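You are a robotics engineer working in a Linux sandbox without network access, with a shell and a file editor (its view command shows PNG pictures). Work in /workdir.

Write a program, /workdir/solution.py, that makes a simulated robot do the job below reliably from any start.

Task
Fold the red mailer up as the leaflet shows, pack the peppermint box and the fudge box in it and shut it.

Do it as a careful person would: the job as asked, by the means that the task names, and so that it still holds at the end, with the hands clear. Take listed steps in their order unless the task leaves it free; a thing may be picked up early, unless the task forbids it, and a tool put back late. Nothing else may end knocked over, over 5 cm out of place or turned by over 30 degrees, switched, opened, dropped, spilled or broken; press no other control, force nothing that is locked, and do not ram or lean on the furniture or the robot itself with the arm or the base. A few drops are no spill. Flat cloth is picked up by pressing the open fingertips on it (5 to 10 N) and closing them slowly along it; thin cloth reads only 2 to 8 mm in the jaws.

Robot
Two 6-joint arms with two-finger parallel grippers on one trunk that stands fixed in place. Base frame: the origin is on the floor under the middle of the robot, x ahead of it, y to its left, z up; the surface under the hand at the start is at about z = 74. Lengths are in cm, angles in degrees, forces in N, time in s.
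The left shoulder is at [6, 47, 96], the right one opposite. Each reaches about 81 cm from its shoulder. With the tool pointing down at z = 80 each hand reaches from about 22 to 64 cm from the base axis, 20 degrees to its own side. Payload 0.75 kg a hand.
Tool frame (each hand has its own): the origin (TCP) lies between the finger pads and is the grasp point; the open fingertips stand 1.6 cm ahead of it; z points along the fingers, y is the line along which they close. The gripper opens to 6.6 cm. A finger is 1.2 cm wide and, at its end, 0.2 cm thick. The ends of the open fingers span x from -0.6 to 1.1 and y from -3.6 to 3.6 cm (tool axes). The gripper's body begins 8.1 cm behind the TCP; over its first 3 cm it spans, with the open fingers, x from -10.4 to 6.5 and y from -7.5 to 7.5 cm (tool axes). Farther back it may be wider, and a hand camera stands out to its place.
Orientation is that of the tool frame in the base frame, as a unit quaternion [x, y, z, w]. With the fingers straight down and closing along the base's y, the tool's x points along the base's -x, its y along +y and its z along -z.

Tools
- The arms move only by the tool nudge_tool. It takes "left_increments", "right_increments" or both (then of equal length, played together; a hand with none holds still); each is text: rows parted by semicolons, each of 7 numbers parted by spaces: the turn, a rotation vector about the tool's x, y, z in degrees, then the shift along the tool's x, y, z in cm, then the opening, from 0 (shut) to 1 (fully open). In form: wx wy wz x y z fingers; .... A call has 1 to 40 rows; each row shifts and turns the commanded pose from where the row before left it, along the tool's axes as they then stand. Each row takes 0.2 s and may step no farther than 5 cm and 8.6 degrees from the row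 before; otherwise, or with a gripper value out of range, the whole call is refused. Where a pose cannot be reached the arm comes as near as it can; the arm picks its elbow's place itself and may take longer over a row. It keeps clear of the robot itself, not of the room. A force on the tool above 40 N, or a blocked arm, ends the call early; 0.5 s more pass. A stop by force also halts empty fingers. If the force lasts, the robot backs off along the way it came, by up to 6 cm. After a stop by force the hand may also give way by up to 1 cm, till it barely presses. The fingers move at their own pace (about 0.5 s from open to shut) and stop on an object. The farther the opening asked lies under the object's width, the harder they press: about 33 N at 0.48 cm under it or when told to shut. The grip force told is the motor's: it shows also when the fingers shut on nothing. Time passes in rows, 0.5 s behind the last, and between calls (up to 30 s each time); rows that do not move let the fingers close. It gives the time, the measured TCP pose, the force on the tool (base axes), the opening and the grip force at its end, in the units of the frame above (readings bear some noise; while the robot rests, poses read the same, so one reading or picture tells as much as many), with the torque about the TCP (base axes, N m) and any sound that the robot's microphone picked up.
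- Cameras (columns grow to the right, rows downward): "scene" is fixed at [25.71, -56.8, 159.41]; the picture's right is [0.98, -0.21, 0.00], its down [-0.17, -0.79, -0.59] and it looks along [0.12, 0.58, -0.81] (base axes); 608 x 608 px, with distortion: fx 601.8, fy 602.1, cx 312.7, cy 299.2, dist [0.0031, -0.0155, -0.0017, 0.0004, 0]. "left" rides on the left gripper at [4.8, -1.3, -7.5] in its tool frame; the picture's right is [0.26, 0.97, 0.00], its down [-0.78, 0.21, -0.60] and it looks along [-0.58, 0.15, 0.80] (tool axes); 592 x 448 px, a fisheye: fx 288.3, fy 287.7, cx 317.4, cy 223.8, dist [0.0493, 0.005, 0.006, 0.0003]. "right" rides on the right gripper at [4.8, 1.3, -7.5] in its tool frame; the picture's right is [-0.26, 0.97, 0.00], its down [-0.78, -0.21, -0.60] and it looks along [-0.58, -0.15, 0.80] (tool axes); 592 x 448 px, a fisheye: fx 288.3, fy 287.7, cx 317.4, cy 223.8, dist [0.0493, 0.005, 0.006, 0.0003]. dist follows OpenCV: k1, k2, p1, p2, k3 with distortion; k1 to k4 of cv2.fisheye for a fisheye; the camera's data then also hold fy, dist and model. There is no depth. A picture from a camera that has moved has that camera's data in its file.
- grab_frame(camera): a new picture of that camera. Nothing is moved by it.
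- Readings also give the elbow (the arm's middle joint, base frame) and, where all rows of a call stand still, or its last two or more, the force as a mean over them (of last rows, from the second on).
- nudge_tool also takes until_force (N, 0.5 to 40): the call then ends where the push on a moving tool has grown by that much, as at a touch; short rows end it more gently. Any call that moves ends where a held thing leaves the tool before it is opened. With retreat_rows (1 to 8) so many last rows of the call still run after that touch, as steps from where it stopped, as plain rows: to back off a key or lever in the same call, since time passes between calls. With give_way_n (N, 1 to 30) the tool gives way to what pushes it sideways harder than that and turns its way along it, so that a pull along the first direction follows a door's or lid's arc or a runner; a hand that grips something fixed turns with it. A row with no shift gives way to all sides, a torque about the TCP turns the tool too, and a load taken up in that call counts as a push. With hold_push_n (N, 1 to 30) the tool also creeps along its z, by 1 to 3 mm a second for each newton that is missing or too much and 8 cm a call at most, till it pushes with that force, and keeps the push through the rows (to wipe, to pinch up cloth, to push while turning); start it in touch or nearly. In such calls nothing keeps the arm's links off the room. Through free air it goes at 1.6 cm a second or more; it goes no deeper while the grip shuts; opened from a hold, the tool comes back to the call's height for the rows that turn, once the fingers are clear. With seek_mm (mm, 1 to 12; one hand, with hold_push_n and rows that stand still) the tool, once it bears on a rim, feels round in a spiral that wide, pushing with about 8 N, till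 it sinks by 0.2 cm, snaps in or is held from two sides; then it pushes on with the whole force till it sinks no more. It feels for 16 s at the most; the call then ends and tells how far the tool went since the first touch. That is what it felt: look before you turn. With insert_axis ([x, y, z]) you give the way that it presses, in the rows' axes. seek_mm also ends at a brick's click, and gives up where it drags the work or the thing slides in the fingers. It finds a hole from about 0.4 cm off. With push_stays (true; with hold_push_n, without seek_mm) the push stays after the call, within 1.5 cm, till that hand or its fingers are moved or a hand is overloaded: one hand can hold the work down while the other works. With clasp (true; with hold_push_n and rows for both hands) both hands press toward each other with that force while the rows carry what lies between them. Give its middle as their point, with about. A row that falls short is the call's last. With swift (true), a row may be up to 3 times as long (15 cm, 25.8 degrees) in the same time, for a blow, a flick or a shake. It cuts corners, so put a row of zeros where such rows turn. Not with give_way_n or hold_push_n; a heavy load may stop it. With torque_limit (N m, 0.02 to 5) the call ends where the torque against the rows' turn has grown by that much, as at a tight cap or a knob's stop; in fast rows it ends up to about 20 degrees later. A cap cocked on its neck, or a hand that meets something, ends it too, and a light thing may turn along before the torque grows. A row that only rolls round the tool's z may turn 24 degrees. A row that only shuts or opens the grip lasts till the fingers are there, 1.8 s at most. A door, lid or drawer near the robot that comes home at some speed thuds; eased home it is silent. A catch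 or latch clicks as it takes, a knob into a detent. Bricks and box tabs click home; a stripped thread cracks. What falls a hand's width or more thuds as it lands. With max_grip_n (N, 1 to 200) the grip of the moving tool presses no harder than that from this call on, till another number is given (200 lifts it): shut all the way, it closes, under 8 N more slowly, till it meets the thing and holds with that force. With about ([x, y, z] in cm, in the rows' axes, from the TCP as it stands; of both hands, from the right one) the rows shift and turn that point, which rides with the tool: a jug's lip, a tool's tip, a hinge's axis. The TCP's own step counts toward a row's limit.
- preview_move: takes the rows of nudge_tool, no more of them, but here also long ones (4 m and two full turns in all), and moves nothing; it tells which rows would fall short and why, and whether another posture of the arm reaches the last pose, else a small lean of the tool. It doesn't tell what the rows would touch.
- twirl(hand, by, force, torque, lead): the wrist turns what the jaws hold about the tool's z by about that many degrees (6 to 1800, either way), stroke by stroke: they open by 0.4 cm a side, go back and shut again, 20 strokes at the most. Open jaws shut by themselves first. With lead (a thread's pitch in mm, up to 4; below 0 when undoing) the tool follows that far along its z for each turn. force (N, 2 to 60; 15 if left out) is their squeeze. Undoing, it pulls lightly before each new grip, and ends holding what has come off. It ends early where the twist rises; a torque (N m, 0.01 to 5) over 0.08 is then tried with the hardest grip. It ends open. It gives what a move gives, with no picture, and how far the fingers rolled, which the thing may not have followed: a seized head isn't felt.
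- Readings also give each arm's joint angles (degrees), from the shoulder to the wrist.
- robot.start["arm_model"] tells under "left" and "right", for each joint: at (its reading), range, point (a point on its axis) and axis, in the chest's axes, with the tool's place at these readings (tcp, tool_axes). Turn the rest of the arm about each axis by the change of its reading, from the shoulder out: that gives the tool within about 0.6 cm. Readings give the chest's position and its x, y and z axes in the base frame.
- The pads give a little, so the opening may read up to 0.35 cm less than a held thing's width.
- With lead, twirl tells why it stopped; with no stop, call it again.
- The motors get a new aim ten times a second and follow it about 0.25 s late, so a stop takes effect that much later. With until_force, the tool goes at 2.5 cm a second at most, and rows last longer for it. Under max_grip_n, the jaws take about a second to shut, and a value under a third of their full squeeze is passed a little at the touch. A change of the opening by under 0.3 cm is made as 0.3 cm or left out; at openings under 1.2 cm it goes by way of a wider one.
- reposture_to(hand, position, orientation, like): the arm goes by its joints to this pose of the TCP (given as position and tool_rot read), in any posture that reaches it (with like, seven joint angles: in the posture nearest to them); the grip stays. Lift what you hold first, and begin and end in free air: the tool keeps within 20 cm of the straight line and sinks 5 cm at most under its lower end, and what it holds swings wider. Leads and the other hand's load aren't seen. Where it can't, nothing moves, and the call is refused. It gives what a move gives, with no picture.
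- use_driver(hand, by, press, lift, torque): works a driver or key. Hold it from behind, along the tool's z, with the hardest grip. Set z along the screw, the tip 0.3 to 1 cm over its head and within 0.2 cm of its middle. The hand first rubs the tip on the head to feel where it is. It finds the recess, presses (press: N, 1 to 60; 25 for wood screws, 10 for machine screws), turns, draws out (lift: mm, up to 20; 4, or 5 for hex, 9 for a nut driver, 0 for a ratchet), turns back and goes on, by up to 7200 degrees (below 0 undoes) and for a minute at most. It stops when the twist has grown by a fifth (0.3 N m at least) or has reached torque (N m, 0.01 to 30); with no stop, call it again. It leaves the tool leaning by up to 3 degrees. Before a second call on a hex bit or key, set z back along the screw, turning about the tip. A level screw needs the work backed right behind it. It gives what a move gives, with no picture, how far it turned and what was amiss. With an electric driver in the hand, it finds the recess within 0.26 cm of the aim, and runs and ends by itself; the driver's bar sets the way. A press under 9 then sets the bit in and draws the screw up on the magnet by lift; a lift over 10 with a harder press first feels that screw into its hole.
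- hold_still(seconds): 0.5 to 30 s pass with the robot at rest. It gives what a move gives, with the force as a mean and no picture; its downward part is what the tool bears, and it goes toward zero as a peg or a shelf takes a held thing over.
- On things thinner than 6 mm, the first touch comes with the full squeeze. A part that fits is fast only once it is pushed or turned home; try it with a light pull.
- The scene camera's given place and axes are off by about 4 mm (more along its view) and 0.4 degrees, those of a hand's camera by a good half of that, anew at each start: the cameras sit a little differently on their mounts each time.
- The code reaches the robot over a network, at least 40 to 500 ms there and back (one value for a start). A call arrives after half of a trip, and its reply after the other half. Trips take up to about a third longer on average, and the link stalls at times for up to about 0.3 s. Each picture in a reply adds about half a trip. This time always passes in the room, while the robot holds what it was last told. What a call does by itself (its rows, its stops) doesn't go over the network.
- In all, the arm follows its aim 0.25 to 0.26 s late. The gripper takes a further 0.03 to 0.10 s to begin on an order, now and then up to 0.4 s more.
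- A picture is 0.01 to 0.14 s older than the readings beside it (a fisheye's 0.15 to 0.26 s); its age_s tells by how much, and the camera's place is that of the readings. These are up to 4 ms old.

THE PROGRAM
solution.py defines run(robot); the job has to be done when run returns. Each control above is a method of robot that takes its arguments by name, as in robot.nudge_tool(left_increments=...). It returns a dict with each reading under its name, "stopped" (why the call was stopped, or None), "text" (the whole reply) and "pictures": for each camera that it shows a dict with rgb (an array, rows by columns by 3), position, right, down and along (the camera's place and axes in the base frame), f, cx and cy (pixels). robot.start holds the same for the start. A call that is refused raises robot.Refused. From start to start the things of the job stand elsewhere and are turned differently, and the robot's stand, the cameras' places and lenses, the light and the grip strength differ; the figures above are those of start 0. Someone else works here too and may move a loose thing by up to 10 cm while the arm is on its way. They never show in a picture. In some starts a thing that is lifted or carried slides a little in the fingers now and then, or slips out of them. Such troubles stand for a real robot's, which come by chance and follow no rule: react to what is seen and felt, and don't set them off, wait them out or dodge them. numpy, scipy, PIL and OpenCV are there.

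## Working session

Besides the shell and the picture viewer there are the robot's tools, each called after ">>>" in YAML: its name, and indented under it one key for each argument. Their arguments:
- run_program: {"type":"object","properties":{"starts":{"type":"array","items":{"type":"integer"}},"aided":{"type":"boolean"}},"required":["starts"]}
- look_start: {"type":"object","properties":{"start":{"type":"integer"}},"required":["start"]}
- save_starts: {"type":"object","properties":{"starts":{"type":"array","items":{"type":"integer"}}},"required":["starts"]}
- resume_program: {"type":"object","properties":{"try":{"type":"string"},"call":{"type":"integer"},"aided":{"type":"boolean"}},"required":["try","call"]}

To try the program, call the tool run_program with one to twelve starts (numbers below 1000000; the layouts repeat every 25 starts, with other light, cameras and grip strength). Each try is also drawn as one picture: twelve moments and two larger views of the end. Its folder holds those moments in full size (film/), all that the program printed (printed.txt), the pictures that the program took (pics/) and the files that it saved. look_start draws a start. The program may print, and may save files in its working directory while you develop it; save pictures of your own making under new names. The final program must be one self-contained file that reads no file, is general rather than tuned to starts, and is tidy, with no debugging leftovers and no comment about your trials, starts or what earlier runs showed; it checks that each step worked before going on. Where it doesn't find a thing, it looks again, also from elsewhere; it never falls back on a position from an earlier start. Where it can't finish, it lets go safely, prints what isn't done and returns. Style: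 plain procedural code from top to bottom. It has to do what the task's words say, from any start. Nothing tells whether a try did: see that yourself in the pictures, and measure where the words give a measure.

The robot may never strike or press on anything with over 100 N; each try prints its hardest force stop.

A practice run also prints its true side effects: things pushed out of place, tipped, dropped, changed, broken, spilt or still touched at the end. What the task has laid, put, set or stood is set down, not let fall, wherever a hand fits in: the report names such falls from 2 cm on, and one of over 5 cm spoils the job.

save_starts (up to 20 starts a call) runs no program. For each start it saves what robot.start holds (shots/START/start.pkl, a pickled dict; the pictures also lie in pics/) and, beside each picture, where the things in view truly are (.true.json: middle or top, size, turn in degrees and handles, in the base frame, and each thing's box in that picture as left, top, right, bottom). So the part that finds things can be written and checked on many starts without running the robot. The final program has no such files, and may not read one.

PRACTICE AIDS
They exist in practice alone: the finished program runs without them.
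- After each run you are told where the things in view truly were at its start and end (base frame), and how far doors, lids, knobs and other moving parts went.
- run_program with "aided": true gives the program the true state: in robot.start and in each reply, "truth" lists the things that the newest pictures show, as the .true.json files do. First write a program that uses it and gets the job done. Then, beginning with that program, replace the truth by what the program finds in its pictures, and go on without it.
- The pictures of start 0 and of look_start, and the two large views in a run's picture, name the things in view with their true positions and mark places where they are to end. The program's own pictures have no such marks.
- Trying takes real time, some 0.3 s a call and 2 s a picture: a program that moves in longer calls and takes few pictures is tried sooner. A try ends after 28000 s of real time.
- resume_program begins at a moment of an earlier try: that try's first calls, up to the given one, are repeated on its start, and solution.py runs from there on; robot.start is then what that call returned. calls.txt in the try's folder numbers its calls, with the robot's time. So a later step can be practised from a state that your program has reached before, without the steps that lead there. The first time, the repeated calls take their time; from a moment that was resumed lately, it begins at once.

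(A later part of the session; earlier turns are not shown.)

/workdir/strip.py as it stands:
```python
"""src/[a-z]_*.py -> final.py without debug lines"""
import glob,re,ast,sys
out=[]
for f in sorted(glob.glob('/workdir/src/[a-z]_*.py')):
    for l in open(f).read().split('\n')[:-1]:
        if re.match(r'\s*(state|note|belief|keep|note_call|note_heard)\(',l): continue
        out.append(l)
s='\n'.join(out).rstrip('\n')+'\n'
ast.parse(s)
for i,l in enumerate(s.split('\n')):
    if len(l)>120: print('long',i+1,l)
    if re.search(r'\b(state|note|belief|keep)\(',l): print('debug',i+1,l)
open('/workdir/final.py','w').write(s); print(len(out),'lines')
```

```bash
cd /workdir && for s in 2 5 6 9 10 12 14 15 17 18; do echo "### $s"; grep -E "held|== front done|== back done|== side1 done|== side2 done|== setout" runs/066_start$s/log.txt | cut -c1-260; done
```

```text
### 2
held M(1.9,-0.9,0.1,y0,t0) B=23 F=143 lbe=95 lfe=-13 rbe=90 rfe=-13 |l -0.8,0.5,2.5 e0.5,-0.3,-0.2 f10 w0.20 |r 4.5,-35.5,12.4 e0.2,-0.2,0.6 f3 
held M(2.9,-1.3,0.1,y-1,t0) B=29 F=142 lbe=95 lfe=-12 rbe=90 rfe=-12 |l 0.3,0.0,2.6 e0.4,-0.2,0.0 f11 w0.18 |r 4.5,-35.5,12.5 e0.3,-0.2,0.8 f2 
== front done, call 196, t=444 M(0.9,-1.2,0.3,y0,t1) B=35 F=86 lbe=95 lfe=-1 rbe=90 rfe=-1 |l -5.1,0.2,4.1 e0.2,-0.2,0.1 f11 w0.18 |r -1.6,-31.7,12.6 e0.3,-0.2,0.8 f1 
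== back done, call 225, t=493 M(0.3,-0.5,0.1,y-1,t0) B=89 F=83 lbe=92 lfe=-1 rfe=104 |l 3.1,9.5,3.4 e0.1,-0.1,0.3 f15 w0.18 |r -4.9,-15.5,12.8 e-0.3,-0.3,-0.2 f11 
ODD 253 {'stopped in row 1 (right hand)': 'the held thing left the tool; the commanded pose is now the measured one'}
== side1 done, call 294, t=612 M(0.2,-0.5,0.2,y-1,t0) B=89 F=88 lbe=92 lfe=-1 lt=1 rfe=90 rt=80 |l 3.0,9.5,3.5 e-0.0,-0.0,0.0 f2 w0.18 |r -6.1,-13.0,16.1 e-0.0,0.0,0.1 f12 
ODD 346 {'stopped in row 2 (left hand)': 'the held thing left the tool; the commanded pose is now the measured one'}
ODD 347 {'stopped in row 1 (left hand)': 'the held thing left the tool; the commanded pose is now the measured one'}
ODD 348 {'stopped in row 2 (left hand)': 'the held thing left the tool; the commanded pose is now the measured one'}
== side2 done, call 382, t=775 M(0.4,-0.4,0.2,y-0,t0) B=89 F=90 lfe=90 lt=83 rbe=90 rfe=90 ri=100 ro=90 rt=80 |l -6.1,13.1,16.1 e-0.1,0.1,0.1 f13 |r 0.2,-9.6,3.0 e0.0,-0.0,0.1 f2 w0.83 
== setout done, call 389, t=790 M(0.4,-0.6,0.1,y-1,t0) lbe=90 lfe=90 li=96 lo=90 lt=83 rbe=90 rfe=90 ri=100 ro=90 rt=79 |l -11.4,35.1,20.3 e0.1,0.1,0.3 f11 |r -11.4,-35.1,20.3 e0.1,-0.1,0.3 f10 
ODD 431 {'stopped in row 8 (right hand)': 'the held thing left the tool; the commanded pose is now the measured one'}
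### 5
held M(0.5,-0.7,0.1,y0,t0) B=17 F=145 lbe=100 lfe=-20 rbe=90 rfe=-20 |l -1.6,0.6,2.4 e0.2,-0.2,-0.1 f14 w0.20 |r 5.0,-36.1,12.5 e0.2,-0.1,0.8 f3 
held M(0.6,-0.7,0.1,y0,t0) B=17 F=145 lbe=100 lfe=-20 rbe=90 rfe=-20 |l -1.5,0.6,2.3 e0.0,-0.0,-0.0 f14 w0.20 |r 5.1,-36.2,12.7 e0.3,-0.1,0.9 f2 
== front done, call 207, t=497 M(-0.3,-0.2,0.2,y0,t0) B=25 F=87 lbe=100 lfe=-9 rbe=90 rfe=-9 |l -5.6,1.0,4.0 e0.1,-0.1,0.0 f13 w0.20 |r -1.1,-32.4,12.7 e0.3,-0.1,1.0 f0 
== back done, call 239, t=557 M(-0.5,-0.0,0.1,y-0,t0) B=88 F=85 lbe=90 lfe=-9 rfe=104 |l 3.2,9.4,3.3 e-0.1,0.1,0.2 f6 w0.20 |r -5.0,-15.6,13.0 e-0.4,-0.2,-0.0 f11 w6.36 
ODD 267 {'stopped in row 1 (right hand)': 'the held thing left the tool; the commanded pose is now the measured one'}
== side1 done, call 304, t=687 M(-0.5,0.0,0.2,y-1,t0) B=86 F=88 lbe=92 lfe=-9 rfe=90 rt=86 |l 3.3,9.5,3.3 e-0.1,-0.1,0.0 f0 w0.20 |r -6.3,-13.0,16.1 e-0.3,0.0,0.1 f12 
== side2 done, call 392, t=867 M(-0.5,-0.2,0.1,y0,t0) B=89 F=90 lfe=90 lo=90 lt=86 rfe=90 ri=94 ro=90 rt=86 |l -6.2,13.1,16.1 e-0.2,0.1,0.1 f12 |r 0.4,-9.6,3.0 e0.0,0.3,-0.0 f2 w0.86 
== setout done, call 399, t=885 M(-0.4,-0.6,0.1,y0,t0) lbe=90 lfe=90 li=93 lo=90 lt=86 rfe=90 ri=94 ro=90 rt=85 |l -11.7,35.1,20.1 e-0.2,0.1,0.1 f9 |r -11.6,-35.0,20.1 e-0.1,-0.0,0.1 f11 
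### 6
held M(-0.0,0.4,0.1,y0,t0) B=12 F=144 lbe=100 lfe=-17 rbe=89 rfe=-17 |l -2.8,1.2,2.3 e0.0,-0.0,-0.0 f3 w0.19 |r 3.4,-35.7,12.5 e0.0,0.0,0.8 f5 
held M(-0.1,0.3,0.1,y0,t0) B=14 F=143 lbe=100 lfe=-15 rbe=89 rfe=-15 |l -2.8,1.2,2.3 e-0.0,-0.0,0.1 f4 w0.19 |r 3.4,-35.7,12.7 e0.1,-0.0,0.9 f3 
== front done, call 207, t=468 M(-0.4,-0.1,0.1,y1,t0) B=20 F=87 lbe=100 lfe=-6 rbe=89 rfe=-6 |l -5.9,0.5,3.6 e-0.0,-0.2,-0.0 f15 w0.19 |r -2.7,-31.9,12.7 e0.1,-0.0,1.0 f2 
== back done, call 240, t=524 M(-0.3,-0.1,0.3,y-0,t2) B=87 F=81 lbe=92 lfe=-6 rfe=104 |l 3.4,9.4,3.7 e0.4,-0.2,0.8 f13 w0.19 |r -4.8,-15.4,12.9 e-0.5,-0.2,-0.1 f10 w6.38 
ODD 267 {'stopped in row 2 (right hand)': 'the held thing left the tool; the commanded pose is now the measured one'}
ODD 268 {'stopped in row 1 (right hand)': 'the held thing left the tool; the commanded pose is now the measured one'}
ODD 269 {'stopped in row 2 (right hand)': 'the held thing left the tool; the commanded pose is now the measured one'}
ODD 372 {'stopped in row 1 (right hand)': 'the held thing left the tool; the commanded pose is now the measured one'}
ODD 471 {'stopped in row 1 (right hand)': 'the held thing left the tool; the commanded pose is now the measured one'}
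### 9
held M(0.6,0.1,0.1,y1,t0) B=4 F=146 lbe=100 lfe=-22 rbe=90 rfe=-22 |l -2.1,1.1,2.2 e0.2,-0.0,-0.1 f8 w0.19 |r 5.1,-34.9,12.5 e0.0,0.0,0.8 f4 
held M(1.6,-0.1,0.2,y2,t0) B=10 F=143 lbe=100 lfe=-17 rbe=90 rfe=-17 |l -1.2,0.8,2.4 e0.7,-0.2,0.2 f3 w0.19 |r 5.1,-34.9,12.7 e0.1,0.0,0.9 f2 
== front done, call 224, t=469 M(-0.1,0.5,0.1,y1,t0) B=14 F=88 lbe=100 lfe=-10 rbe=90 rfe=-10 |l -5.5,1.4,3.6 e-0.0,0.0,0.0 f7 w0.18 |r -1.0,-31.1,12.8 e0.1,0.0,1.0 f1 
== back done, call 282, t=560 M(0.1,0.2,0.1,y1,t0) B=88 F=85 lbe=89 lfe=-10 rfe=104 |l 3.6,9.6,3.2 e0.1,0.2,0.1 f9 w0.18 |r -5.2,-15.4,12.7 e-0.6,-0.2,-0.3 f11 
ODD 311 {'stopped in row 1 (right hand)': 'the held thing left the tool; the commanded pose is now the measured one'}
== side1 done, call 363, t=696 M(-0.0,0.4,0.1,y1,t0) B=87 F=88 lbe=90 lfe=-10 rfe=90 rt=92 |l 3.5,9.7,3.2 e-0.0,-0.1,0.0 f1 w0.18 |r -6.1,-12.8,16.4 e-0.2,0.2,0.4 f14 
== side2 done, call 451, t=852 M(-0.3,0.2,0.1,y1,t0) B=89 F=90 lfe=90 lo=90 lt=93 rfe=90 ri=88 ro=90 rt=93 |l -5.8,13.0,16.2 e0.1,0.1,0.2 f13 |r -0.0,-9.7,2.9 e0.1,0.3,-0.1 f4 w0.84 
== setout done, call 458, t=867 M(-0.4,-0.2,0.1,y1,t0) lbe=90 lfe=90 li=86 lo=90 lt=93 rfe=90 ri=88 ro=90 rt=91 |l -11.4,35.2,20.1 e0.1,0.2,0.1 f12 |r -11.6,-34.9,20.0 e-0.1,0.1,0.0 f12 
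### 10
held M(0.6,-0.4,0.1,y-1,t0) B=15 F=146 lbe=100 lfe=-23 rbe=89 rfe=-23 |l -1.4,0.5,2.4 e0.3,-0.4,-0.1 f15 w0.22 |r 3.4,-35.1,12.4 e0.2,0.2,0.7 f4 
held M(0.7,-0.7,0.1,y-1,t0) B=16 F=146 lbe=100 lfe=-24 rbe=89 rfe=-24 |l -1.2,0.3,2.4 e0.1,-0.1,0.0 f18 w0.22 |r 3.5,-35.1,12.6 e0.2,0.2,0.8 f2 
== front done, call 180, t=412 M(0.0,-0.4,0.1,y0,t0) B=28 F=87 lbe=100 lfe=-11 rbe=89 rfe=-11 |l -5.7,0.3,4.2 e0.0,-0.2,-0.0 f12 w0.22 |r -2.6,-31.3,12.6 e0.2,0.2,0.9 f1 
== back done, call 210, t=464 M(-0.1,-0.4,0.3,y-2,t1) B=89 F=85 lbe=92 lfe=-11 lw=1 rfe=104 |l 3.5,9.3,3.3 e0.1,-0.3,0.3 f6 w0.18 |r -4.0,-15.7,12.8 e-0.2,-0.4,-0.2 f9 
== side1 done, call 282, t=590 M(-0.1,-0.2,0.1,y-1,t0) B=89 F=88 lbe=91 lfe=-11 rfe=90 rt=89 |l 3.4,9.6,3.2 e0.3,-0.2,0.2 f2 w0.18 |r -6.2,-13.2,16.1 e-0.3,-0.2,0.1 f15 
ODD 336 {'stopped in row 1 (left hand)': 'the held thing left the tool; the commanded pose is now the measured one'}
== side2 done, call 376, t=759 M(-0.1,-0.4,0.1,y-1,t0) B=89 F=90 lfe=90 lo=90 lt=88 rfe=90 ri=91 ro=90 rt=90 |l -6.1,13.1,16.1 e-0.2,0.1,0.1 f10 |r 0.0,-9.5,3.0 e-0.0,-0.0,0.0 f1 w0.84 
== setout done, call 383, t=774 M(-0.3,-0.7,0.1,y-1,t0) lbe=90 lfe=90 li=91 lo=90 lt=88 rfe=90 ri=91 ro=90 rt=88 |l -11.6,35.1,20.2 e-0.1,0.1,0.2 f11 |r -11.8,-35.1,19.7 e-0.3,-0.1,-0.3 f11 
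### 12
held M(0.9,-0.2,0.1,y-2,t0) B=13 F=144 lbe=100 lfe=-18 rbe=89 rfe=-18 |l -2.0,1.0,2.3 e0.1,-0.1,-0.1 f11 w0.21 |r 3.1,-35.3,12.5 e0.1,-0.3,0.8 f5 
held M(1.0,-0.5,0.1,y-2,t0) B=17 F=144 lbe=100 lfe=-18 rbe=89 rfe=-18 |l -1.8,0.9,2.3 e0.1,-0.1,0.0 f12 w0.19 |r 3.2,-35.3,12.7 e0.1,-0.3,0.9 f2 
== front done, call 212, t=497 M(0.3,-0.4,0.2,y-1,t0) B=25 F=88 lbe=100 lfe=-8 rbe=89 rfe=-8 |l -5.7,1.0,3.8 e0.1,-0.0,-0.0 f10 w0.19 |r -2.9,-31.4,12.7 e0.1,-0.3,1.0 f2 
== back done, call 245, t=556 M(0.4,-0.5,0.1,y-1,t0) B=89 F=83 lbe=90 lfe=-8 rfe=104 |l 3.3,9.4,3.1 e-0.0,0.1,0.1 f4 w0.19 |r -4.4,-15.7,13.2 e0.1,-0.4,0.2 f12 
== side1 done, call 311, t=684 M(0.3,-0.4,0.1,y-1,t0) B=88 F=88 lbe=88 lfe=-8 rfe=90 rt=87 |l 3.1,9.6,3.1 e0.1,-0.3,0.1 f3 w0.19 |r -6.2,-12.9,16.2 e-0.1,0.0,0.2 f11 
== side2 done, call 399, t=860 M(0.3,-0.3,0.1,y-1,t0) B=89 F=90 lfe=90 lo=90 lt=87 rfe=90 ri=93 ro=90 rt=87 |l -6.0,12.8,16.3 e-0.0,-0.2,0.3 f11 |r 0.1,-9.6,2.8 e0.0,0.1,-0.2 f1 w0.86 
== setout done, call 406, t=877 M(0.2,-0.6,0.1,y0,t0) lbe=90 lfe=90 li=92 lo=90 lt=87 rfe=90 ri=94 ro=90 rt=86 |l -11.5,34.8,20.1 e0.0,-0.2,0.1 f10 |r -11.5,-35.0,20.3 e-0.0,0.0,0.3 f11 
### 14
held M(1.4,-1.0,0.1,y2,t0) B=10 F=144 lbe=100 lfe=-18 rbe=89 rfe=-18 |l -1.7,-0.3,2.1 e0.2,-0.4,-0.0 f13 w0.19 |r 3.7,-36.8,12.5 e0.0,0.1,0.7 f3 
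held M(1.9,-1.9,0.1,y2,t0) B=14 F=144 lbe=100 lfe=-18 rbe=89 rfe=-18 |l -1.2,-1.2,2.1 e0.2,-0.3,0.0 f15 w0.19 |r 3.7,-36.8,12.6 e0.1,0.1,0.9 f1 
== front done, call 196, t=469 M(0.1,-0.1,0.4,y1,t2) B=22 F=87 lbe=100 lfe=-7 rbe=89 rfe=-7 ro=2 |l -5.5,0.3,3.8 e0.0,-0.3,-0.0 f11 w0.19 |r -2.5,-33.0,12.7 e0.1,0.1,0.9 f0 
== back done, call 229, t=528 M(-0.0,-0.1,0.2,y0,t0) B=88 F=81 lbe=90 lfe=-7 rfe=104 |l 3.5,9.6,3.4 e0.3,-0.0,0.5 f6 w0.19 |r -4.9,-15.4,12.8 e-0.4,-0.4,-0.2 f11 
ODD 258 {'stopped in row 1 (right hand)': 'the held thing left the tool; the commanded pose is now the measured one'}
== side1 done, call 331, t=711 M(-0.2,-0.1,0.2,y0,t0) B=86 F=88 lbe=94 lfe=-7 rfe=90 rt=80 |l 3.5,9.4,3.5 e-0.1,-0.1,0.0 f0 w0.19 |r -6.2,-13.1,16.1 e-0.2,-0.1,0.1 f12 
ODD 383 {'stopped in row 2 (left hand)': 'the held thing left the tool; the commanded pose is now the measured one'}
ODD 385 {'stopped in row 1 (left hand)': 'the held thing left the tool; the commanded pose is now the measured one'}
== side2 done, call 428, t=893 M(-0.3,-0.1,0.2,y0,t0) B=89 F=90 lfe=90 lo=90 lt=87 rfe=90 ri=100 ro=90 rt=80 |l -6.2,13.2,15.9 e-0.1,0.2,-0.1 f11 |r 0.1,-9.7,3.0 e0.0,0.0,0.0 f1 w0.83 
== setout done, call 435, t=909 M(-0.4,-0.2,0.1,y0,t0) lbe=90 lfe=90 li=92 lo=90 lt=87 rfe=90 ri=100 ro=90 rt=79 |l -11.4,35.0,20.2 e0.1,-0.0,0.2 f11 |r -11.7,-34.9,20.1 e-0.2,0.1,0.1 f11 
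### 15
held M(0.2,-0.1,0.2,y0,t0) B=18 F=142 lbe=100 lfe=-12 rbe=90 rfe=-12 |l -2.5,1.3,2.4 e-0.0,0.1,0.0 f4 w0.19 |r 5.9,-36.1,12.2 e0.2,0.1,0.5 f4 
held M(0.2,-0.1,0.1,y-1,t0) B=19 F=140 lbe=100 lfe=-8 rbe=90 rfe=-8 |l -2.6,1.3,2.5 e-0.1,-0.0,0.1 f3 w0.19 |r 5.9,-36.1,12.4 e0.2,0.1,0.6 f2 
== front done, call 207, t=454 M(-0.3,-0.2,0.2,y0,t0) B=24 F=88 lbe=100 lfe=-1 rbe=90 rfe=-1 |l -5.9,1.0,3.8 e-0.0,-0.0,-0.0 f7 w0.17 |r -0.3,-32.4,12.4 e0.3,0.1,0.7 f1 
== back done, call 240, t=508 M(-0.1,-0.1,0.2,y-0,t0) B=88 F=82 lbe=89 lfe=-1 rfe=104 |l 3.4,9.7,3.2 e-0.1,0.3,0.2 f5 w0.17 |r -5.4,-15.3,13.2 e-0.4,-0.2,0.2 f12 
ODD 269 {'stopped in row 1 (right hand)': 'the held thing left the tool; the commanded pose is now the measured one'}
== side1 done, call 320, t=648 M(-0.3,-0.0,0.1,y0,t0) B=87 F=88 lbe=88 lfe=-1 rfe=90 rt=88 |l 3.3,9.8,3.2 e0.1,-0.0,0.0 f2 w0.17 |r -6.2,-13.1,16.0 e-0.2,-0.2,0.0 f13 
== side2 done, call 408, t=811 M(-0.2,-0.2,0.1,y-0,t0) B=89 F=90 lfe=90 lo=90 lt=87 rfe=90 ri=92 ro=90 rt=88 |l -5.9,13.1,16.1 e0.0,0.1,0.1 f13 |r -0.1,-9.5,2.8 e-0.1,0.1,-0.2 f5 w0.84 
== setout done, call 415, t=827 M(-0.1,-0.6,0.1,y-1,t0) lbe=90 lfe=90 li=93 lo=90 lt=87 rfe=90 ri=92 ro=90 rt=87 |l -11.5,35.2,20.2 e0.0,0.2,0.2 f10 |r -11.5,-35.0,20.5 e0.0,-0.0,0.5 f11 
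### 17
held M(0.9,-0.0,0.1,y-1,t0) B=10 F=145 lbe=100 lfe=-20 rbe=88 rfe=-20 |l -2.4,1.1,2.0 e0.1,-0.1,-0.1 f14 w0.20 |r 3.7,-35.7,12.5 e0.1,-0.1,0.8 f3 
held M(1.0,-0.1,0.1,y-1,t0) B=13 F=145 lbe=100 lfe=-20 rbe=88 rfe=-20 |l -2.4,1.0,2.1 e0.0,-0.1,0.0 f14 w0.20 |r 3.7,-35.7,12.7 e0.1,-0.1,1.0 f2 
== front done, call 180, t=397 M(0.4,-0.4,0.1,y0,t0) B=22 F=87 lbe=100 lfe=-9 rbe=88 rfe=-9 |l -5.8,0.5,3.4 e0.1,-0.2,0.0 f14 w0.20 |r -2.4,-31.9,12.8 e0.1,-0.1,1.0 f1 
== back done, call 213, t=448 M(0.4,-0.4,0.1,y-2,t0) B=89 F=83 lbe=91 lfe=-9 rfe=104 |l 3.2,9.4,3.4 e0.1,-0.2,0.5 f8 w0.20 |r -4.5,-15.4,13.0 e-0.0,-0.3,0.0 f11 
ODD 243 {'stopped in row 1 (right hand)': 'the held thing left the tool; the commanded pose is now the measured one'}
== side1 done, call 279, t=560 M(0.4,-0.1,0.2,y-1,t0) B=88 F=88 lbe=91 lfe=-9 rfe=90 rt=88 |l 3.0,9.6,3.4 e-0.0,-0.0,0.0 f1 w0.20 |r -6.4,-13.3,15.9 e-0.4,-0.3,-0.1 f13 
== side2 done, call 367, t=719 M(0.4,-0.2,0.1,y-1,t0) B=89 F=90 lfe=90 lo=90 lt=88 rfe=90 ri=93 ro=90 rt=87 |l -6.0,13.1,16.2 e-0.1,0.1,0.2 f9 |r -0.0,-9.7,3.0 e0.2,0.3,-0.0 f4 w0.84 
== setout done, call 374, t=735 M(-0.1,-0.4,0.1,y0,t0) lbe=90 lfe=90 li=91 lo=90 lt=88 rfe=90 ri=93 ro=90 rt=86 |l -11.3,35.1,20.2 e0.2,0.1,0.2 f9 |r -11.6,-35.1,20.3 e-0.1,-0.1,0.3 f11 
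### 18
held M(0.3,-0.0,0.3,y0,t1) B=13 F=143 lbe=100 lfe=-15 rbe=91 rfe=-15 |l -2.7,1.3,2.1 e0.1,0.0,0.1 f2 w0.20 |r 6.6,-37.1,12.5 e0.1,-0.1,0.8 f5 
held M(0.4,-0.1,0.2,y0,t1) B=13 F=143 lbe=100 lfe=-15 rbe=91 rfe=-15 |l -2.6,1.3,2.1 e0.0,0.0,0.1 f6 w0.19 |r 6.7,-37.0,12.7 e0.2,-0.1,0.9 f2 
== front done, call 229, t=477 M(0.1,-0.1,0.1,y0,t0) B=19 F=87 lbe=100 lfe=-5 rbe=91 rfe=-5 |l -5.7,1.0,3.3 e-0.0,-0.0,0.0 f15 w0.19 |r 0.5,-33.3,12.7 e0.2,-0.1,1.0 f1 
== back done, call 262, t=528 M(-0.3,0.0,0.2,y-1,t0) B=88 F=85 lbe=92 lfe=-5 rbe=91 rfe=104 |l 3.2,9.3,3.2 e0.3,-0.4,0.4 f7 w0.19 |r -4.5,-15.3,13.2 e-0.0,-0.2,0.2 f11 
== side1 done, call 325, t=636 M(-0.2,0.3,0.1,y0,t0) B=88 F=88 lbe=91 lfe=-5 rfe=90 rt=92 |l 3.0,9.6,3.2 e0.3,-0.4,0.4 f5 w0.19 |r -6.1,-13.0,16.0 e-0.1,-0.1,-0.0 f13 
ODD 379 {'stopped in row 1 (left hand)': 'the held thing left the tool; the commanded pose is now the measured one'}
== side2 done, call 413, t=788 M(-0.3,0.1,0.2,y-0,t0) B=89 F=91 lfe=90 lo=90 lt=84 rfe=90 ri=88 ro=90 rt=92 |l -6.0,13.1,15.8 e-0.1,0.0,-0.2 f13 |r 0.1,-9.6,2.9 e0.0,0.0,0.0 f1 w0.83 
== setout done, call 420, t=803 M(-0.3,0.2,0.1,y0,t0) lbe=90 lfe=90 li=95 lo=90 lt=84 rfe=90 ri=89 ro=90 rt=91 |l -11.6,35.0,20.2 e-0.1,-0.0,0.2 f11 |r -11.4,-35.0,20.0 e0.1,-0.0,-0.0 f11 
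```

```bash
cd /workdir && python3 strip.py && cp final.py solution.py && python3 -c "import solution"
```

```text
1607 lines
```

>>> run_program:
  starts: [19,20,21,23,24]

```text
start 19: the program ran to its end; ended at 1041 s after 481 calls; force stops 0; side effects: none; picture: runs/067_start19/film.png
truly, at the start (base frame, cm): red mailer middle [31.6, 7.1, 74.1], turned -109.0 degrees; peppermint box middle [38.3, 47.4, 74.8], turned -6.0 degrees; red mailer inside top [31.9, 7.0, 74.3], turned -109.0 degrees; fudge box middle [43.9, -38.4, 74.9], turned 65.0 degrees; red mailer left wall top middle [36.9, 22.7, 74.1], turned to 0.0 degrees (shut 90.0, open 0.0); red mailer left outer wall middle [35.8, 19.4, 74.1], turned to -0.0 degrees (shut 90.0, open 0.0); red mailer left inner wall middle [38.1, 26.0, 74.1], turned to 0.0 degrees (shut 90.0, open 0.0); red mailer left front ear middle [27.3, 21.3, 74.1], turned to -0.0 degrees (shut 90.0, open 0.0); red mailer left back ear middle [43.7, 15.7, 74.1], turned to 0.0 degrees (shut 90.0, open 0.0); red mailer right outer wall middle [27.3, -5.1, 74.1], turned to -0.0 degrees (shut 90.0, open 0.0); red mailer right wall top middle [26.2, -8.4, 74.1], turned to 0.0 degrees (shut 90.0, open 0.0); red mailer right inner wall middle [25.1, -11.7, 74.1], turned to 0.0 degrees (shut 90.0, open 0.0); red mailer right back ear middle [35.8, -7.0, 74.1], turned to 0.0 degrees (shut 90.0, open 0.0); red mailer right front ear middle [19.5, -1.4, 74.1], turned to -0.0 degrees (shut 90.0, open 0.0); red mailer front wall middle [23.3, 10.0, 74.1], turned to 0.0 degrees (shut 90.0, open 0.0); red mailer back wall middle [39.9, 4.3, 74.1], turned to -0.0 degrees (shut 90.0, open 0.0)
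truly, at the end (base frame, cm): red mailer middle [35.1, 1.2, 74.1], turned -75.0 degrees; peppermint box middle [38.3, 47.4, 74.8], turned -6.0 degrees; red mailer inside top [35.5, 1.3, 74.3], turned -75.0 degrees; fudge box middle [43.9, -38.4, 74.9], turned 65.0 degrees; red mailer left inner wall middle [29.9, 20.4, 74.2], turned to -0.0 degrees (shut 90.0, open 0.0); red mailer left wall top middle [30.8, 17.1, 74.2], turned to 0.0 degrees (shut 90.0, open 0.0); red mailer left lid wing middle [46.2, 15.6, 82.1], turned to 0.1 degrees (shut 90.0, open 0.0); red mailer left front ear middle [25.7, 11.1, 77.1], turned to -8.1 degrees (shut 90.0, open 0.0); red mailer left outer wall middle [31.7, 13.8, 74.2], turned to 0.4 degrees (shut 90.0, open 0.0); red mailer left back ear middle [38.6, 12.1, 78.0], turned to 86.1 degrees (shut 90.0, open 0.0); red mailer right wall top middle [38.6, -12.1, 79.4], turned to 39.1 degrees (shut 90.0, open 0.0); red mailer right inner wall middle [37.9, -9.3, 80.8], turned to 69.3 degrees (shut 90.0, open 0.0); red mailer right front ear middle [34.0, -9.0, 77.5], turned to 87.9 degrees (shut 90.0, open 0.0); red mailer right outer wall middle [38.1, -10.2, 76.6], turned to 51.2 degrees (shut 90.0, open 0.0); red mailer right back ear middle [43.6, -6.5, 78.0], turned to 87.4 degrees (shut 90.0, open 0.0); red mailer lid middle [49.0, 4.9, 82.0], turned to -0.0 degrees (shut 90.0, open 0.0)
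truly, parts that move: red mailer left wall top turns from 90 (shut) to 0 (open) degrees: 0 at the start, 0 to 0 on the way, 0 at the end; red mailer left outer wall turns from 90 (shut) to 0 (open) degrees: -0 at the start, -0 to 4.8 on the way, 0.4 at the end; red mailer left inner wall turns from 90 (shut) to 0 (open) degrees: 0 at the start, -0.1 to 0 on the way, -0 at the end; red mailer left front ear turns from 90 (shut) to 0 (open) degrees: -0 at the start, -20.5 to 0.3 on the way, -8.1 at the end; red mailer left back ear turns from 90 (shut) to 0 (open) degrees: 0 at the start, 0 to 172 on the way, 86.1 at the end; red mailer right outer wall turns from 90 (shut) to 0 (open) degrees: -0 at the start, -0 to 91.1 on the way, 51.2 at the end; red mailer right wall top turns from 90 (shut) to 0 (open) degrees: 0 at the start, 0 to 77.2 on the way, 39.1 at the end; red mailer right inner wall turns from 90 (shut) to 0 (open) degrees: 0 at the start, 0 to 120.7 on the way, 69.3 at the end
Stopped: the right side wall does not lock. Not done: locking the right side wall, folding the left front ear, locking the left side wall, setting the mailer out, packing the peppermint box, packing the fudge box, folding the flap, folding the wings, shutting the lid.

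start 20: the program ran to its end; ended at 897 s after 408 calls; force stops 0; side effects: none; picture: runs/067_start20/film.png
truly, at the start (base frame, cm): red mailer middle [29.0, -4.7, 74.1], turned -75.0 degrees; peppermint box middle [33.4, 33.4, 74.8], turned 53.0 degrees; red mailer inside top [29.4, -4.6, 74.3], turned -75.0 degrees; fudge box middle [29.1, -46.6, 74.9], turned 76.0 degrees; red mailer left back ear middle [34.3, 9.1, 74.1], turned to 0.0 degrees (shut 90.0, open 0.0); red mailer left outer wall middle [25.7, 7.9, 74.1], turned to -0.0 degrees (shut 90.0, open 0.0); red mailer left wall top middle [24.8, 11.2, 74.1], turned to 0.0 degrees (shut 90.0, open 0.0); red mailer left lid wing middle [43.1, 10.4, 74.1], turned to 0.0 degrees (shut 90.0, open 0.0); red mailer right inner wall middle [34.1, -24.0, 74.1], turned to 0.0 degrees (shut 90.0, open 0.0); red mailer left inner wall middle [23.9, 14.5, 74.1], turned to 0.0 degrees (shut 90.0, open 0.0); red mailer right wall top middle [33.2, -20.7, 74.1], turned to 0.0 degrees (shut 90.0, open 0.0); red mailer back wall middle [37.5, -2.5, 74.1], turned to -0.0 degrees (shut 90.0, open 0.0); red mailer right outer wall middle [32.3, -17.3, 74.1], turned to -0.0 degrees (shut 90.0, open 0.0); red mailer right back ear middle [40.4, -14.1, 74.1], turned to 0.0 degrees (shut 90.0, open 0.0); red mailer lid middle [45.9, -0.3, 74.1], turned to -0.0 degrees (shut 90.0, open 0.0); red mailer left front ear middle [17.6, 4.7, 74.1], turned to -0.0 degrees (shut 90.0, open 0.0)
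truly, at the end (base frame, cm): red mailer middle [35.8, 1.6, 74.1], turned -73.0 degrees; peppermint box middle [49.0, 41.4, 74.8], turned -74.0 degrees; red mailer inside top [36.1, 1.7, 74.3], turned -73.0 degrees; fudge box middle [29.1, -46.6, 74.9], turned 76.0 degrees; red mailer left inner wall middle [29.8, 20.6, 74.3], turned to 0.2 degrees (shut 90.0, open 0.0); red mailer left wall top middle [30.8, 17.3, 74.2], turned to 0.8 degrees (shut 90.0, open 0.0); red mailer left lid wing middle [46.1, 16.4, 82.2], turned to 0.5 degrees (shut 90.0, open 0.0); red mailer left front ear middle [26.4, 11.2, 77.1], turned to -0.8 degrees (shut 90.0, open 0.0); red mailer left outer wall middle [31.9, 14.0, 74.2], turned to 0.5 degrees (shut 90.0, open 0.0); red mailer left back ear middle [38.8, 12.6, 78.0], turned to 86.0 degrees (shut 90.0, open 0.0); red mailer right wall top middle [39.9, -11.6, 79.4], turned to 37.9 degrees (shut 90.0, open 0.0); red mailer right inner wall middle [39.0, -8.8, 80.8], turned to 70.5 degrees (shut 90.0, open 0.0); red mailer right front ear middle [35.2, -8.6, 77.5], turned to 88.8 degrees (shut 90.0, open 0.0); red mailer right outer wall middle [39.3, -9.7, 76.6], turned to 51.4 degrees (shut 90.0, open 0.0); red mailer right back ear middle [44.5, -5.7, 78.0], turned to 87.7 degrees (shut 90.0, open 0.0); red mailer lid middle [49.4, 5.8, 82.1], turned to 0.0 degrees (shut 90.0, open 0.0)
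truly, parts that move: red mailer left back ear turns from 90 (shut) to 0 (open) degrees: 0 at the start, 0 to 170 on the way, 86 at the end; red mailer left outer wall turns from 90 (shut) to 0 (open) degrees: -0 at the start, -0 to 2.5 on the way, 0.5 at the end; red mailer left wall top turns from 90 (shut) to 0 (open) degrees: 0 at the start, 0 to 1.7 on the way, 0.8 at the end; red mailer left lid wing turns from 90 (shut) to 0 (open) degrees: 0 at the start, 0 to 0.8 on the way, 0.5 at the end; red mailer right inner wall turns from 90 (shut) to 0 (open) degrees: 0 at the start, 0 to 119.5 on the way, 70.5 at the end; red mailer left inner wall turns from 90 (shut) to 0 (open) degrees: 0 at the start, 0 to 0.4 on the way, 0.2 at the end; red mailer right wall top turns from 90 (shut) to 0 (open) degrees: 0 at the start, 0 to 72.6 on the way, 37.9 at the end; red mailer back wall turns from 90 (shut) to 0 (open) degrees: -0 at the start, -0 to 87.9 on the way, 42.7 at the end
Hindered: the right arm cannot take the posture needed.
Hindered: the right arm cannot take the posture needed.
Hindered: the right arm cannot take the posture needed.
Hindered: the right arm cannot take the posture needed.
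Stopped: the right side wall does not lock. Not done: locking the right side wall, folding the left front ear, locking the left side wall, setting the mailer out, packing the peppermint box, packing the fudge box, folding the flap, folding the wings, shutting the lid.

start 21: the program ran to its end; ended at 1156 s after 478 calls; force stops 0; side effects: none; picture: runs/067_start21/film.png
truly, at the start (base frame, cm): red mailer middle [34.5, -4.3, 74.1], turned -108.0 degrees; peppermint box middle [50.7, 25.3, 74.8], turned -5.0 degrees; red mailer inside top [34.9, -4.4, 74.3], turned -108.0 degrees; fudge box middle [41.9, -41.0, 74.9], turned 161.0 degrees; red mailer left inner wall middle [40.7, 14.6, 74.1], turned to 0.0 degrees (shut 90.0, open 0.0); red mailer left wall top middle [39.6, 11.4, 74.1], turned to 0.0 degrees (shut 90.0, open 0.0); red mailer left outer wall middle [38.5, 8.1, 74.1], turned to -0.0 degrees (shut 90.0, open 0.0); red mailer left front ear middle [30.0, 9.8, 74.1], turned to -0.0 degrees (shut 90.0, open 0.0); red mailer left back ear middle [46.5, 4.4, 74.1], turned to 0.0 degrees (shut 90.0, open 0.0); red mailer right back ear middle [39.1, -18.4, 74.1], turned to 0.0 degrees (shut 90.0, open 0.0); red mailer right wall top middle [29.4, -20.0, 74.1], turned to 0.0 degrees (shut 90.0, open 0.0); red mailer right outer wall middle [30.5, -16.7, 74.1], turned to -0.0 degrees (shut 90.0, open 0.0); red mailer right inner wall middle [28.4, -23.2, 74.1], turned to 0.0 degrees (shut 90.0, open 0.0); red mailer right lid wing middle [47.7, -20.2, 74.1], turned to 0.0 degrees (shut 90.0, open 0.0); red mailer back wall middle [42.9, -7.0, 74.1], turned to -0.0 degrees (shut 90.0, open 0.0); red mailer left lid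 wing middle [54.6, 0.8, 74.1], turned to 0.0 degrees (shut 90.0, open 0.0)
truly, at the end (base frame, cm): red mailer right wall top middle [37.8, -9.5, 80.5], turned to 83.9 degrees (shut 90.0, open 0.0); red mailer left wall top middle [38.0, 9.6, 80.5], turned to 90.1 degrees (shut 90.0, open 0.0); red mailer right outer wall middle [37.8, -9.8, 77.3], turned to 89.6 degrees (shut 90.0, open 0.0); red mailer left outer wall middle [38.0, 9.9, 77.3], turned to 89.6 degrees (shut 90.0, open 0.0); red mailer right inner wall middle [37.8, -9.1, 77.4], turned to 95.4 degrees (shut 90.0, open 0.0); red mailer left inner wall middle [38.0, 9.2, 77.4], turned to 89.2 degrees (shut 90.0, open 0.0); red mailer right lid wing middle [37.9, -8.3, 77.9], turned to 100.1 degrees (shut 90.0, open 0.0); red mailer left lid wing middle [38.1, 8.2, 78.0], turned to 103.2 degrees (shut 90.0, open 0.0); red mailer lid middle [37.9, 0.0, 80.2], turned to 91.4 degrees (shut 90.0, open 0.0); red mailer front wall middle [32.2, 0.1, 77.3], turned to 89.4 degrees (shut 90.0, open 0.0); red mailer tuck flap middle [32.5, 0.1, 77.2], turned to 88.1 degrees (shut 90.0, open 0.0); red mailer back wall middle [43.5, 0.0, 77.3], turned to 90.9 degrees (shut 90.0, open 0.0)
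truly, parts that move: red mailer left inner wall turns from 90 (shut) to 0 (open) degrees: 0 at the start, 0 to 109.4 on the way, 89.2 at the end; red mailer left wall top turns from 90 (shut) to 0 (open) degrees: 0 at the start, 0 to 98.8 on the way, 90.1 at the end; red mailer left outer wall turns from 90 (shut) to 0 (open) degrees: -0 at the start, -0 to 90.5 on the way, 89.6 at the end; red mailer left front ear turns from 90 (shut) to 0 (open) degrees: -0 at the start, -13.2 to 172 on the way, 89.5 at the end; red mailer left back ear turns from 90 (shut) to 0 (open) degrees: 0 at the start, -0.1 to 172 on the way, 89.5 at the end; red mailer right back ear turns from 90 (shut) to 0 (open) degrees: 0 at the start, -0.1 to 172 on the way, 89.6 at the end; red mailer right wall top turns from 90 (shut) to 0 (open) degrees: 0 at the start, 0 to 89.9 on the way, 83.9 at the end; red mailer right outer wall turns from 90 (shut) to 0 (open) degrees: -0 at the start, -0 to 90.6 on the way, 89.6 at the end
The mailer is folded, packed and shut.

start 23: the program ran to its end; ended at 1114 s after 464 calls; force stops 0; side effects: none; picture: runs/067_start23/film.png
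truly, at the start (base frame, cm): red mailer middle [36.5, -3.9, 74.1], turned -121.0 degrees; peppermint box middle [49.6, 34.3, 74.8], turned -177.0 degrees; red mailer inside top [36.8, -4.1, 74.3], turned -121.0 degrees; fudge box middle [51.7, -36.4, 74.9], turned -45.0 degrees; red mailer right lid wing middle [45.9, -22.3, 74.1], turned to 0.0 degrees (shut 90.0, open 0.0); red mailer right back ear middle [37.8, -18.6, 74.1], turned to 0.0 degrees (shut 90.0, open 0.0); red mailer left front ear middle [35.1, 10.8, 74.1], turned to -0.0 degrees (shut 90.0, open 0.0); red mailer left outer wall middle [43.1, 7.3, 74.1], turned to -0.0 degrees (shut 90.0, open 0.0); red mailer front wall middle [28.9, 0.6, 74.1], turned to 0.0 degrees (shut 90.0, open 0.0); red mailer left wall top middle [44.9, 10.3, 74.1], turned to 0.0 degrees (shut 90.0, open 0.0); red mailer lid middle [51.5, -12.8, 74.1], turned to -0.0 degrees (shut 90.0, open 0.0); red mailer left inner wall middle [46.6, 13.2, 74.1], turned to 0.0 degrees (shut 90.0, open 0.0); red mailer tuck flap middle [58.6, -17.0, 74.1], turned to -0.0 degrees (shut 90.0, open 0.0); red mailer right wall top middle [28.0, -18.1, 74.1], turned to 0.0 degrees (shut 90.0, open 0.0); red mailer back wall middle [44.0, -8.4, 74.1], turned to -0.0 degrees (shut 90.0, open 0.0); red mailer right outer wall middle [29.8, -15.1, 74.1], turned to -0.0 degrees (shut 90.0, open 0.0)
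truly, at the end (base frame, cm): red mailer middle [38.0, -0.4, 74.1], turned -90.0 degrees; red mailer right wall top middle [38.0, -9.9, 80.5], turned to 85.3 degrees (shut 90.0, open 0.0); red mailer left wall top middle [38.1, 9.1, 80.5], turned to 89.5 degrees (shut 90.0, open 0.0); red mailer right outer wall middle [38.0, -10.2, 77.3], turned to 89.6 degrees (shut 90.0, open 0.0); red mailer right inner wall middle [38.0, -9.5, 77.4], turned to 94.1 degrees (shut 90.0, open 0.0); red mailer left outer wall middle [38.1, 9.5, 77.3], turned to 89.6 degrees (shut 90.0, open 0.0); red mailer right lid wing middle [38.1, -8.7, 77.9], turned to 99.4 degrees (shut 90.0, open 0.0); red mailer left inner wall middle [38.1, 8.8, 77.4], turned to 89.8 degrees (shut 90.0, open 0.0); red mailer left lid wing middle [38.2, 7.8, 78.0], turned to 103.2 degrees (shut 90.0, open 0.0); red mailer lid middle [38.1, -0.4, 80.2], turned to 91.5 degrees (shut 90.0, open 0.0); red mailer front wall middle [32.3, -0.4, 77.3], turned to 89.5 degrees (shut 90.0, open 0.0); red mailer tuck flap middle [32.6, -0.4, 77.2], turned to 88.1 degrees (shut 90.0, open 0.0); red mailer back wall middle [43.6, -0.4, 77.3], turned to 90.9 degrees (shut 90.0, open 0.0)
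truly, parts that move: red mailer right lid wing turns from 90 (shut) to 0 (open) degrees: 0 at the start, 0 to 172 on the way, 99.4 at the end; red mailer right back ear turns from 90 (shut) to 0 (open) degrees: 0 at the start, -0.1 to 172 on the way, 89.5 at the end; red mailer left front ear turns from 90 (shut) to 0 (open) degrees: -0 at the start, -11.9 to 172 on the way, 89.5 at the end; red mailer left outer wall turns from 90 (shut) to 0 (open) degrees: -0 at the start, -0 to 90.5 on the way, 89.6 at the end; red mailer front wall turns from 90 (shut) to 0 (open) degrees: 0 at the start, 0 to 142.2 on the way, 89.5 at the end; red mailer left wall top turns from 90 (shut) to 0 (open) degrees: 0 at the start, 0 to 99.1 on the way, 89.5 at the end; red mailer lid turns from 90 (shut) to 0 (open) degrees: -0 at the start, -1.2 to 91.5 on the way, 91.5 at the end; red mailer left inner wall turns from 90 (shut) to 0 (open) degrees: 0 at the start, 0 to 109.2 on the way, 89.8 at the end
The mailer is folded, packed and shut.

start 24: the program ran to its end; ended at 1173 s after 458 calls; force stops 0; side effects: peppermint box was let fall 2 cm into its place; picture: runs/067_start24/film.png
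truly, at the start (base frame, cm): red mailer middle [34.5, -5.9, 74.1], turned -66.0 degrees; peppermint box middle [28.9, 25.2, 74.8], turned 26.0 degrees; red mailer inside top [34.9, -5.8, 74.3], turned -66.0 degrees; fudge box middle [39.6, -42.0, 74.9], turned -126.0 degrees; red mailer left back ear middle [37.5, 8.6, 74.1], turned to 0.0 degrees (shut 90.0, open 0.0); red mailer left outer wall middle [29.2, 5.9, 74.1], turned to -0.0 degrees (shut 90.0, open 0.0); red mailer left wall top middle [27.8, 9.1, 74.1], turned to 0.0 degrees (shut 90.0, open 0.0); red mailer right inner wall middle [42.7, -24.1, 74.1], turned to 0.0 degrees (shut 90.0, open 0.0); red mailer left inner wall middle [26.4, 12.2, 74.1], turned to 0.0 degrees (shut 90.0, open 0.0); red mailer back wall middle [42.6, -2.3, 74.1], turned to -0.0 degrees (shut 90.0, open 0.0); red mailer left lid wing middle [46.0, 11.3, 74.1], turned to 0.0 degrees (shut 90.0, open 0.0); red mailer right wall top middle [41.3, -21.0, 74.1], turned to 0.0 degrees (shut 90.0, open 0.0); red mailer left front ear middle [21.7, 1.5, 74.1], turned to -0.0 degrees (shut 90.0, open 0.0); red mailer right front ear middle [31.5, -20.4, 74.1], turned to -0.0 degrees (shut 90.0, open 0.0); red mailer right outer wall middle [39.9, -17.8, 74.1], turned to -0.0 degrees (shut 90.0, open 0.0); red mailer lid middle [50.5, 1.2, 74.1], turned to -0.0 degrees (shut 90.0, open 0.0)
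truly, at the end (base frame, cm): red mailer right wall top middle [37.9, -10.4, 80.5], turned to 85.0 degrees (shut 90.0, open 0.0); red mailer left wall top middle [37.6, 8.6, 80.5], turned to 86.9 degrees (shut 90.0, open 0.0); red mailer right outer wall middle [37.9, -10.8, 77.3], turned to 89.6 degrees (shut 90.0, open 0.0); red mailer right inner wall middle [37.9, -10.0, 77.4], turned to 94.3 degrees (shut 90.0, open 0.0); red mailer right lid wing middle [38.0, -9.2, 77.9], turned to 99.8 degrees (shut 90.0, open 0.0); red mailer left outer wall middle [37.6, 8.9, 77.3], turned to 89.6 degrees (shut 90.0, open 0.0); red mailer left inner wall middle [37.6, 8.2, 77.4], turned to 92.5 degrees (shut 90.0, open 0.0); red mailer lid middle [37.8, -0.9, 80.2], turned to 91.4 degrees (shut 90.0, open 0.0); red mailer front wall middle [32.1, -1.0, 77.3], turned to 89.4 degrees (shut 90.0, open 0.0); red mailer tuck flap middle [32.4, -1.0, 77.2], turned to 88.2 degrees (shut 90.0, open 0.0); red mailer back wall middle [43.4, -0.8, 77.3], turned to 91.0 degrees (shut 90.0, open 0.0)
truly, parts that move: red mailer left back ear turns from 90 (shut) to 0 (open) degrees: 0 at the start, 0 to 168.2 on the way, 89.5 at the end; red mailer left outer wall turns from 90 (shut) to 0 (open) degrees: -0 at the start, -0.3 to 90.6 on the way, 89.6 at the end; red mailer left wall top turns from 90 (shut) to 0 (open) degrees: 0 at the start, 0 to 98.7 on the way, 86.9 at the end; red mailer right inner wall turns from 90 (shut) to 0 (open) degrees: 0 at the start, 0 to 110 on the way, 94.3 at the end; red mailer left inner wall turns from 90 (shut) to 0 (open) degrees: 0 at the start, 0 to 109.6 on the way, 92.5 at the end; red mailer back wall turns from 90 (shut) to 0 (open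) degrees: -0 at the start, -0 to 91.2 on the way, 91 at the end; red mailer left lid wing turns from 90 (shut) to 0 (open) degrees: 0 at the start, 0 to 172 on the way, 103.1 at the end; red mailer right wall top turns from 90 (shut) to 0 (open) degrees: 0 at the start, 0 to 88.6 on the way, 85 at the end
The mailer is folded, packed and shut.
```

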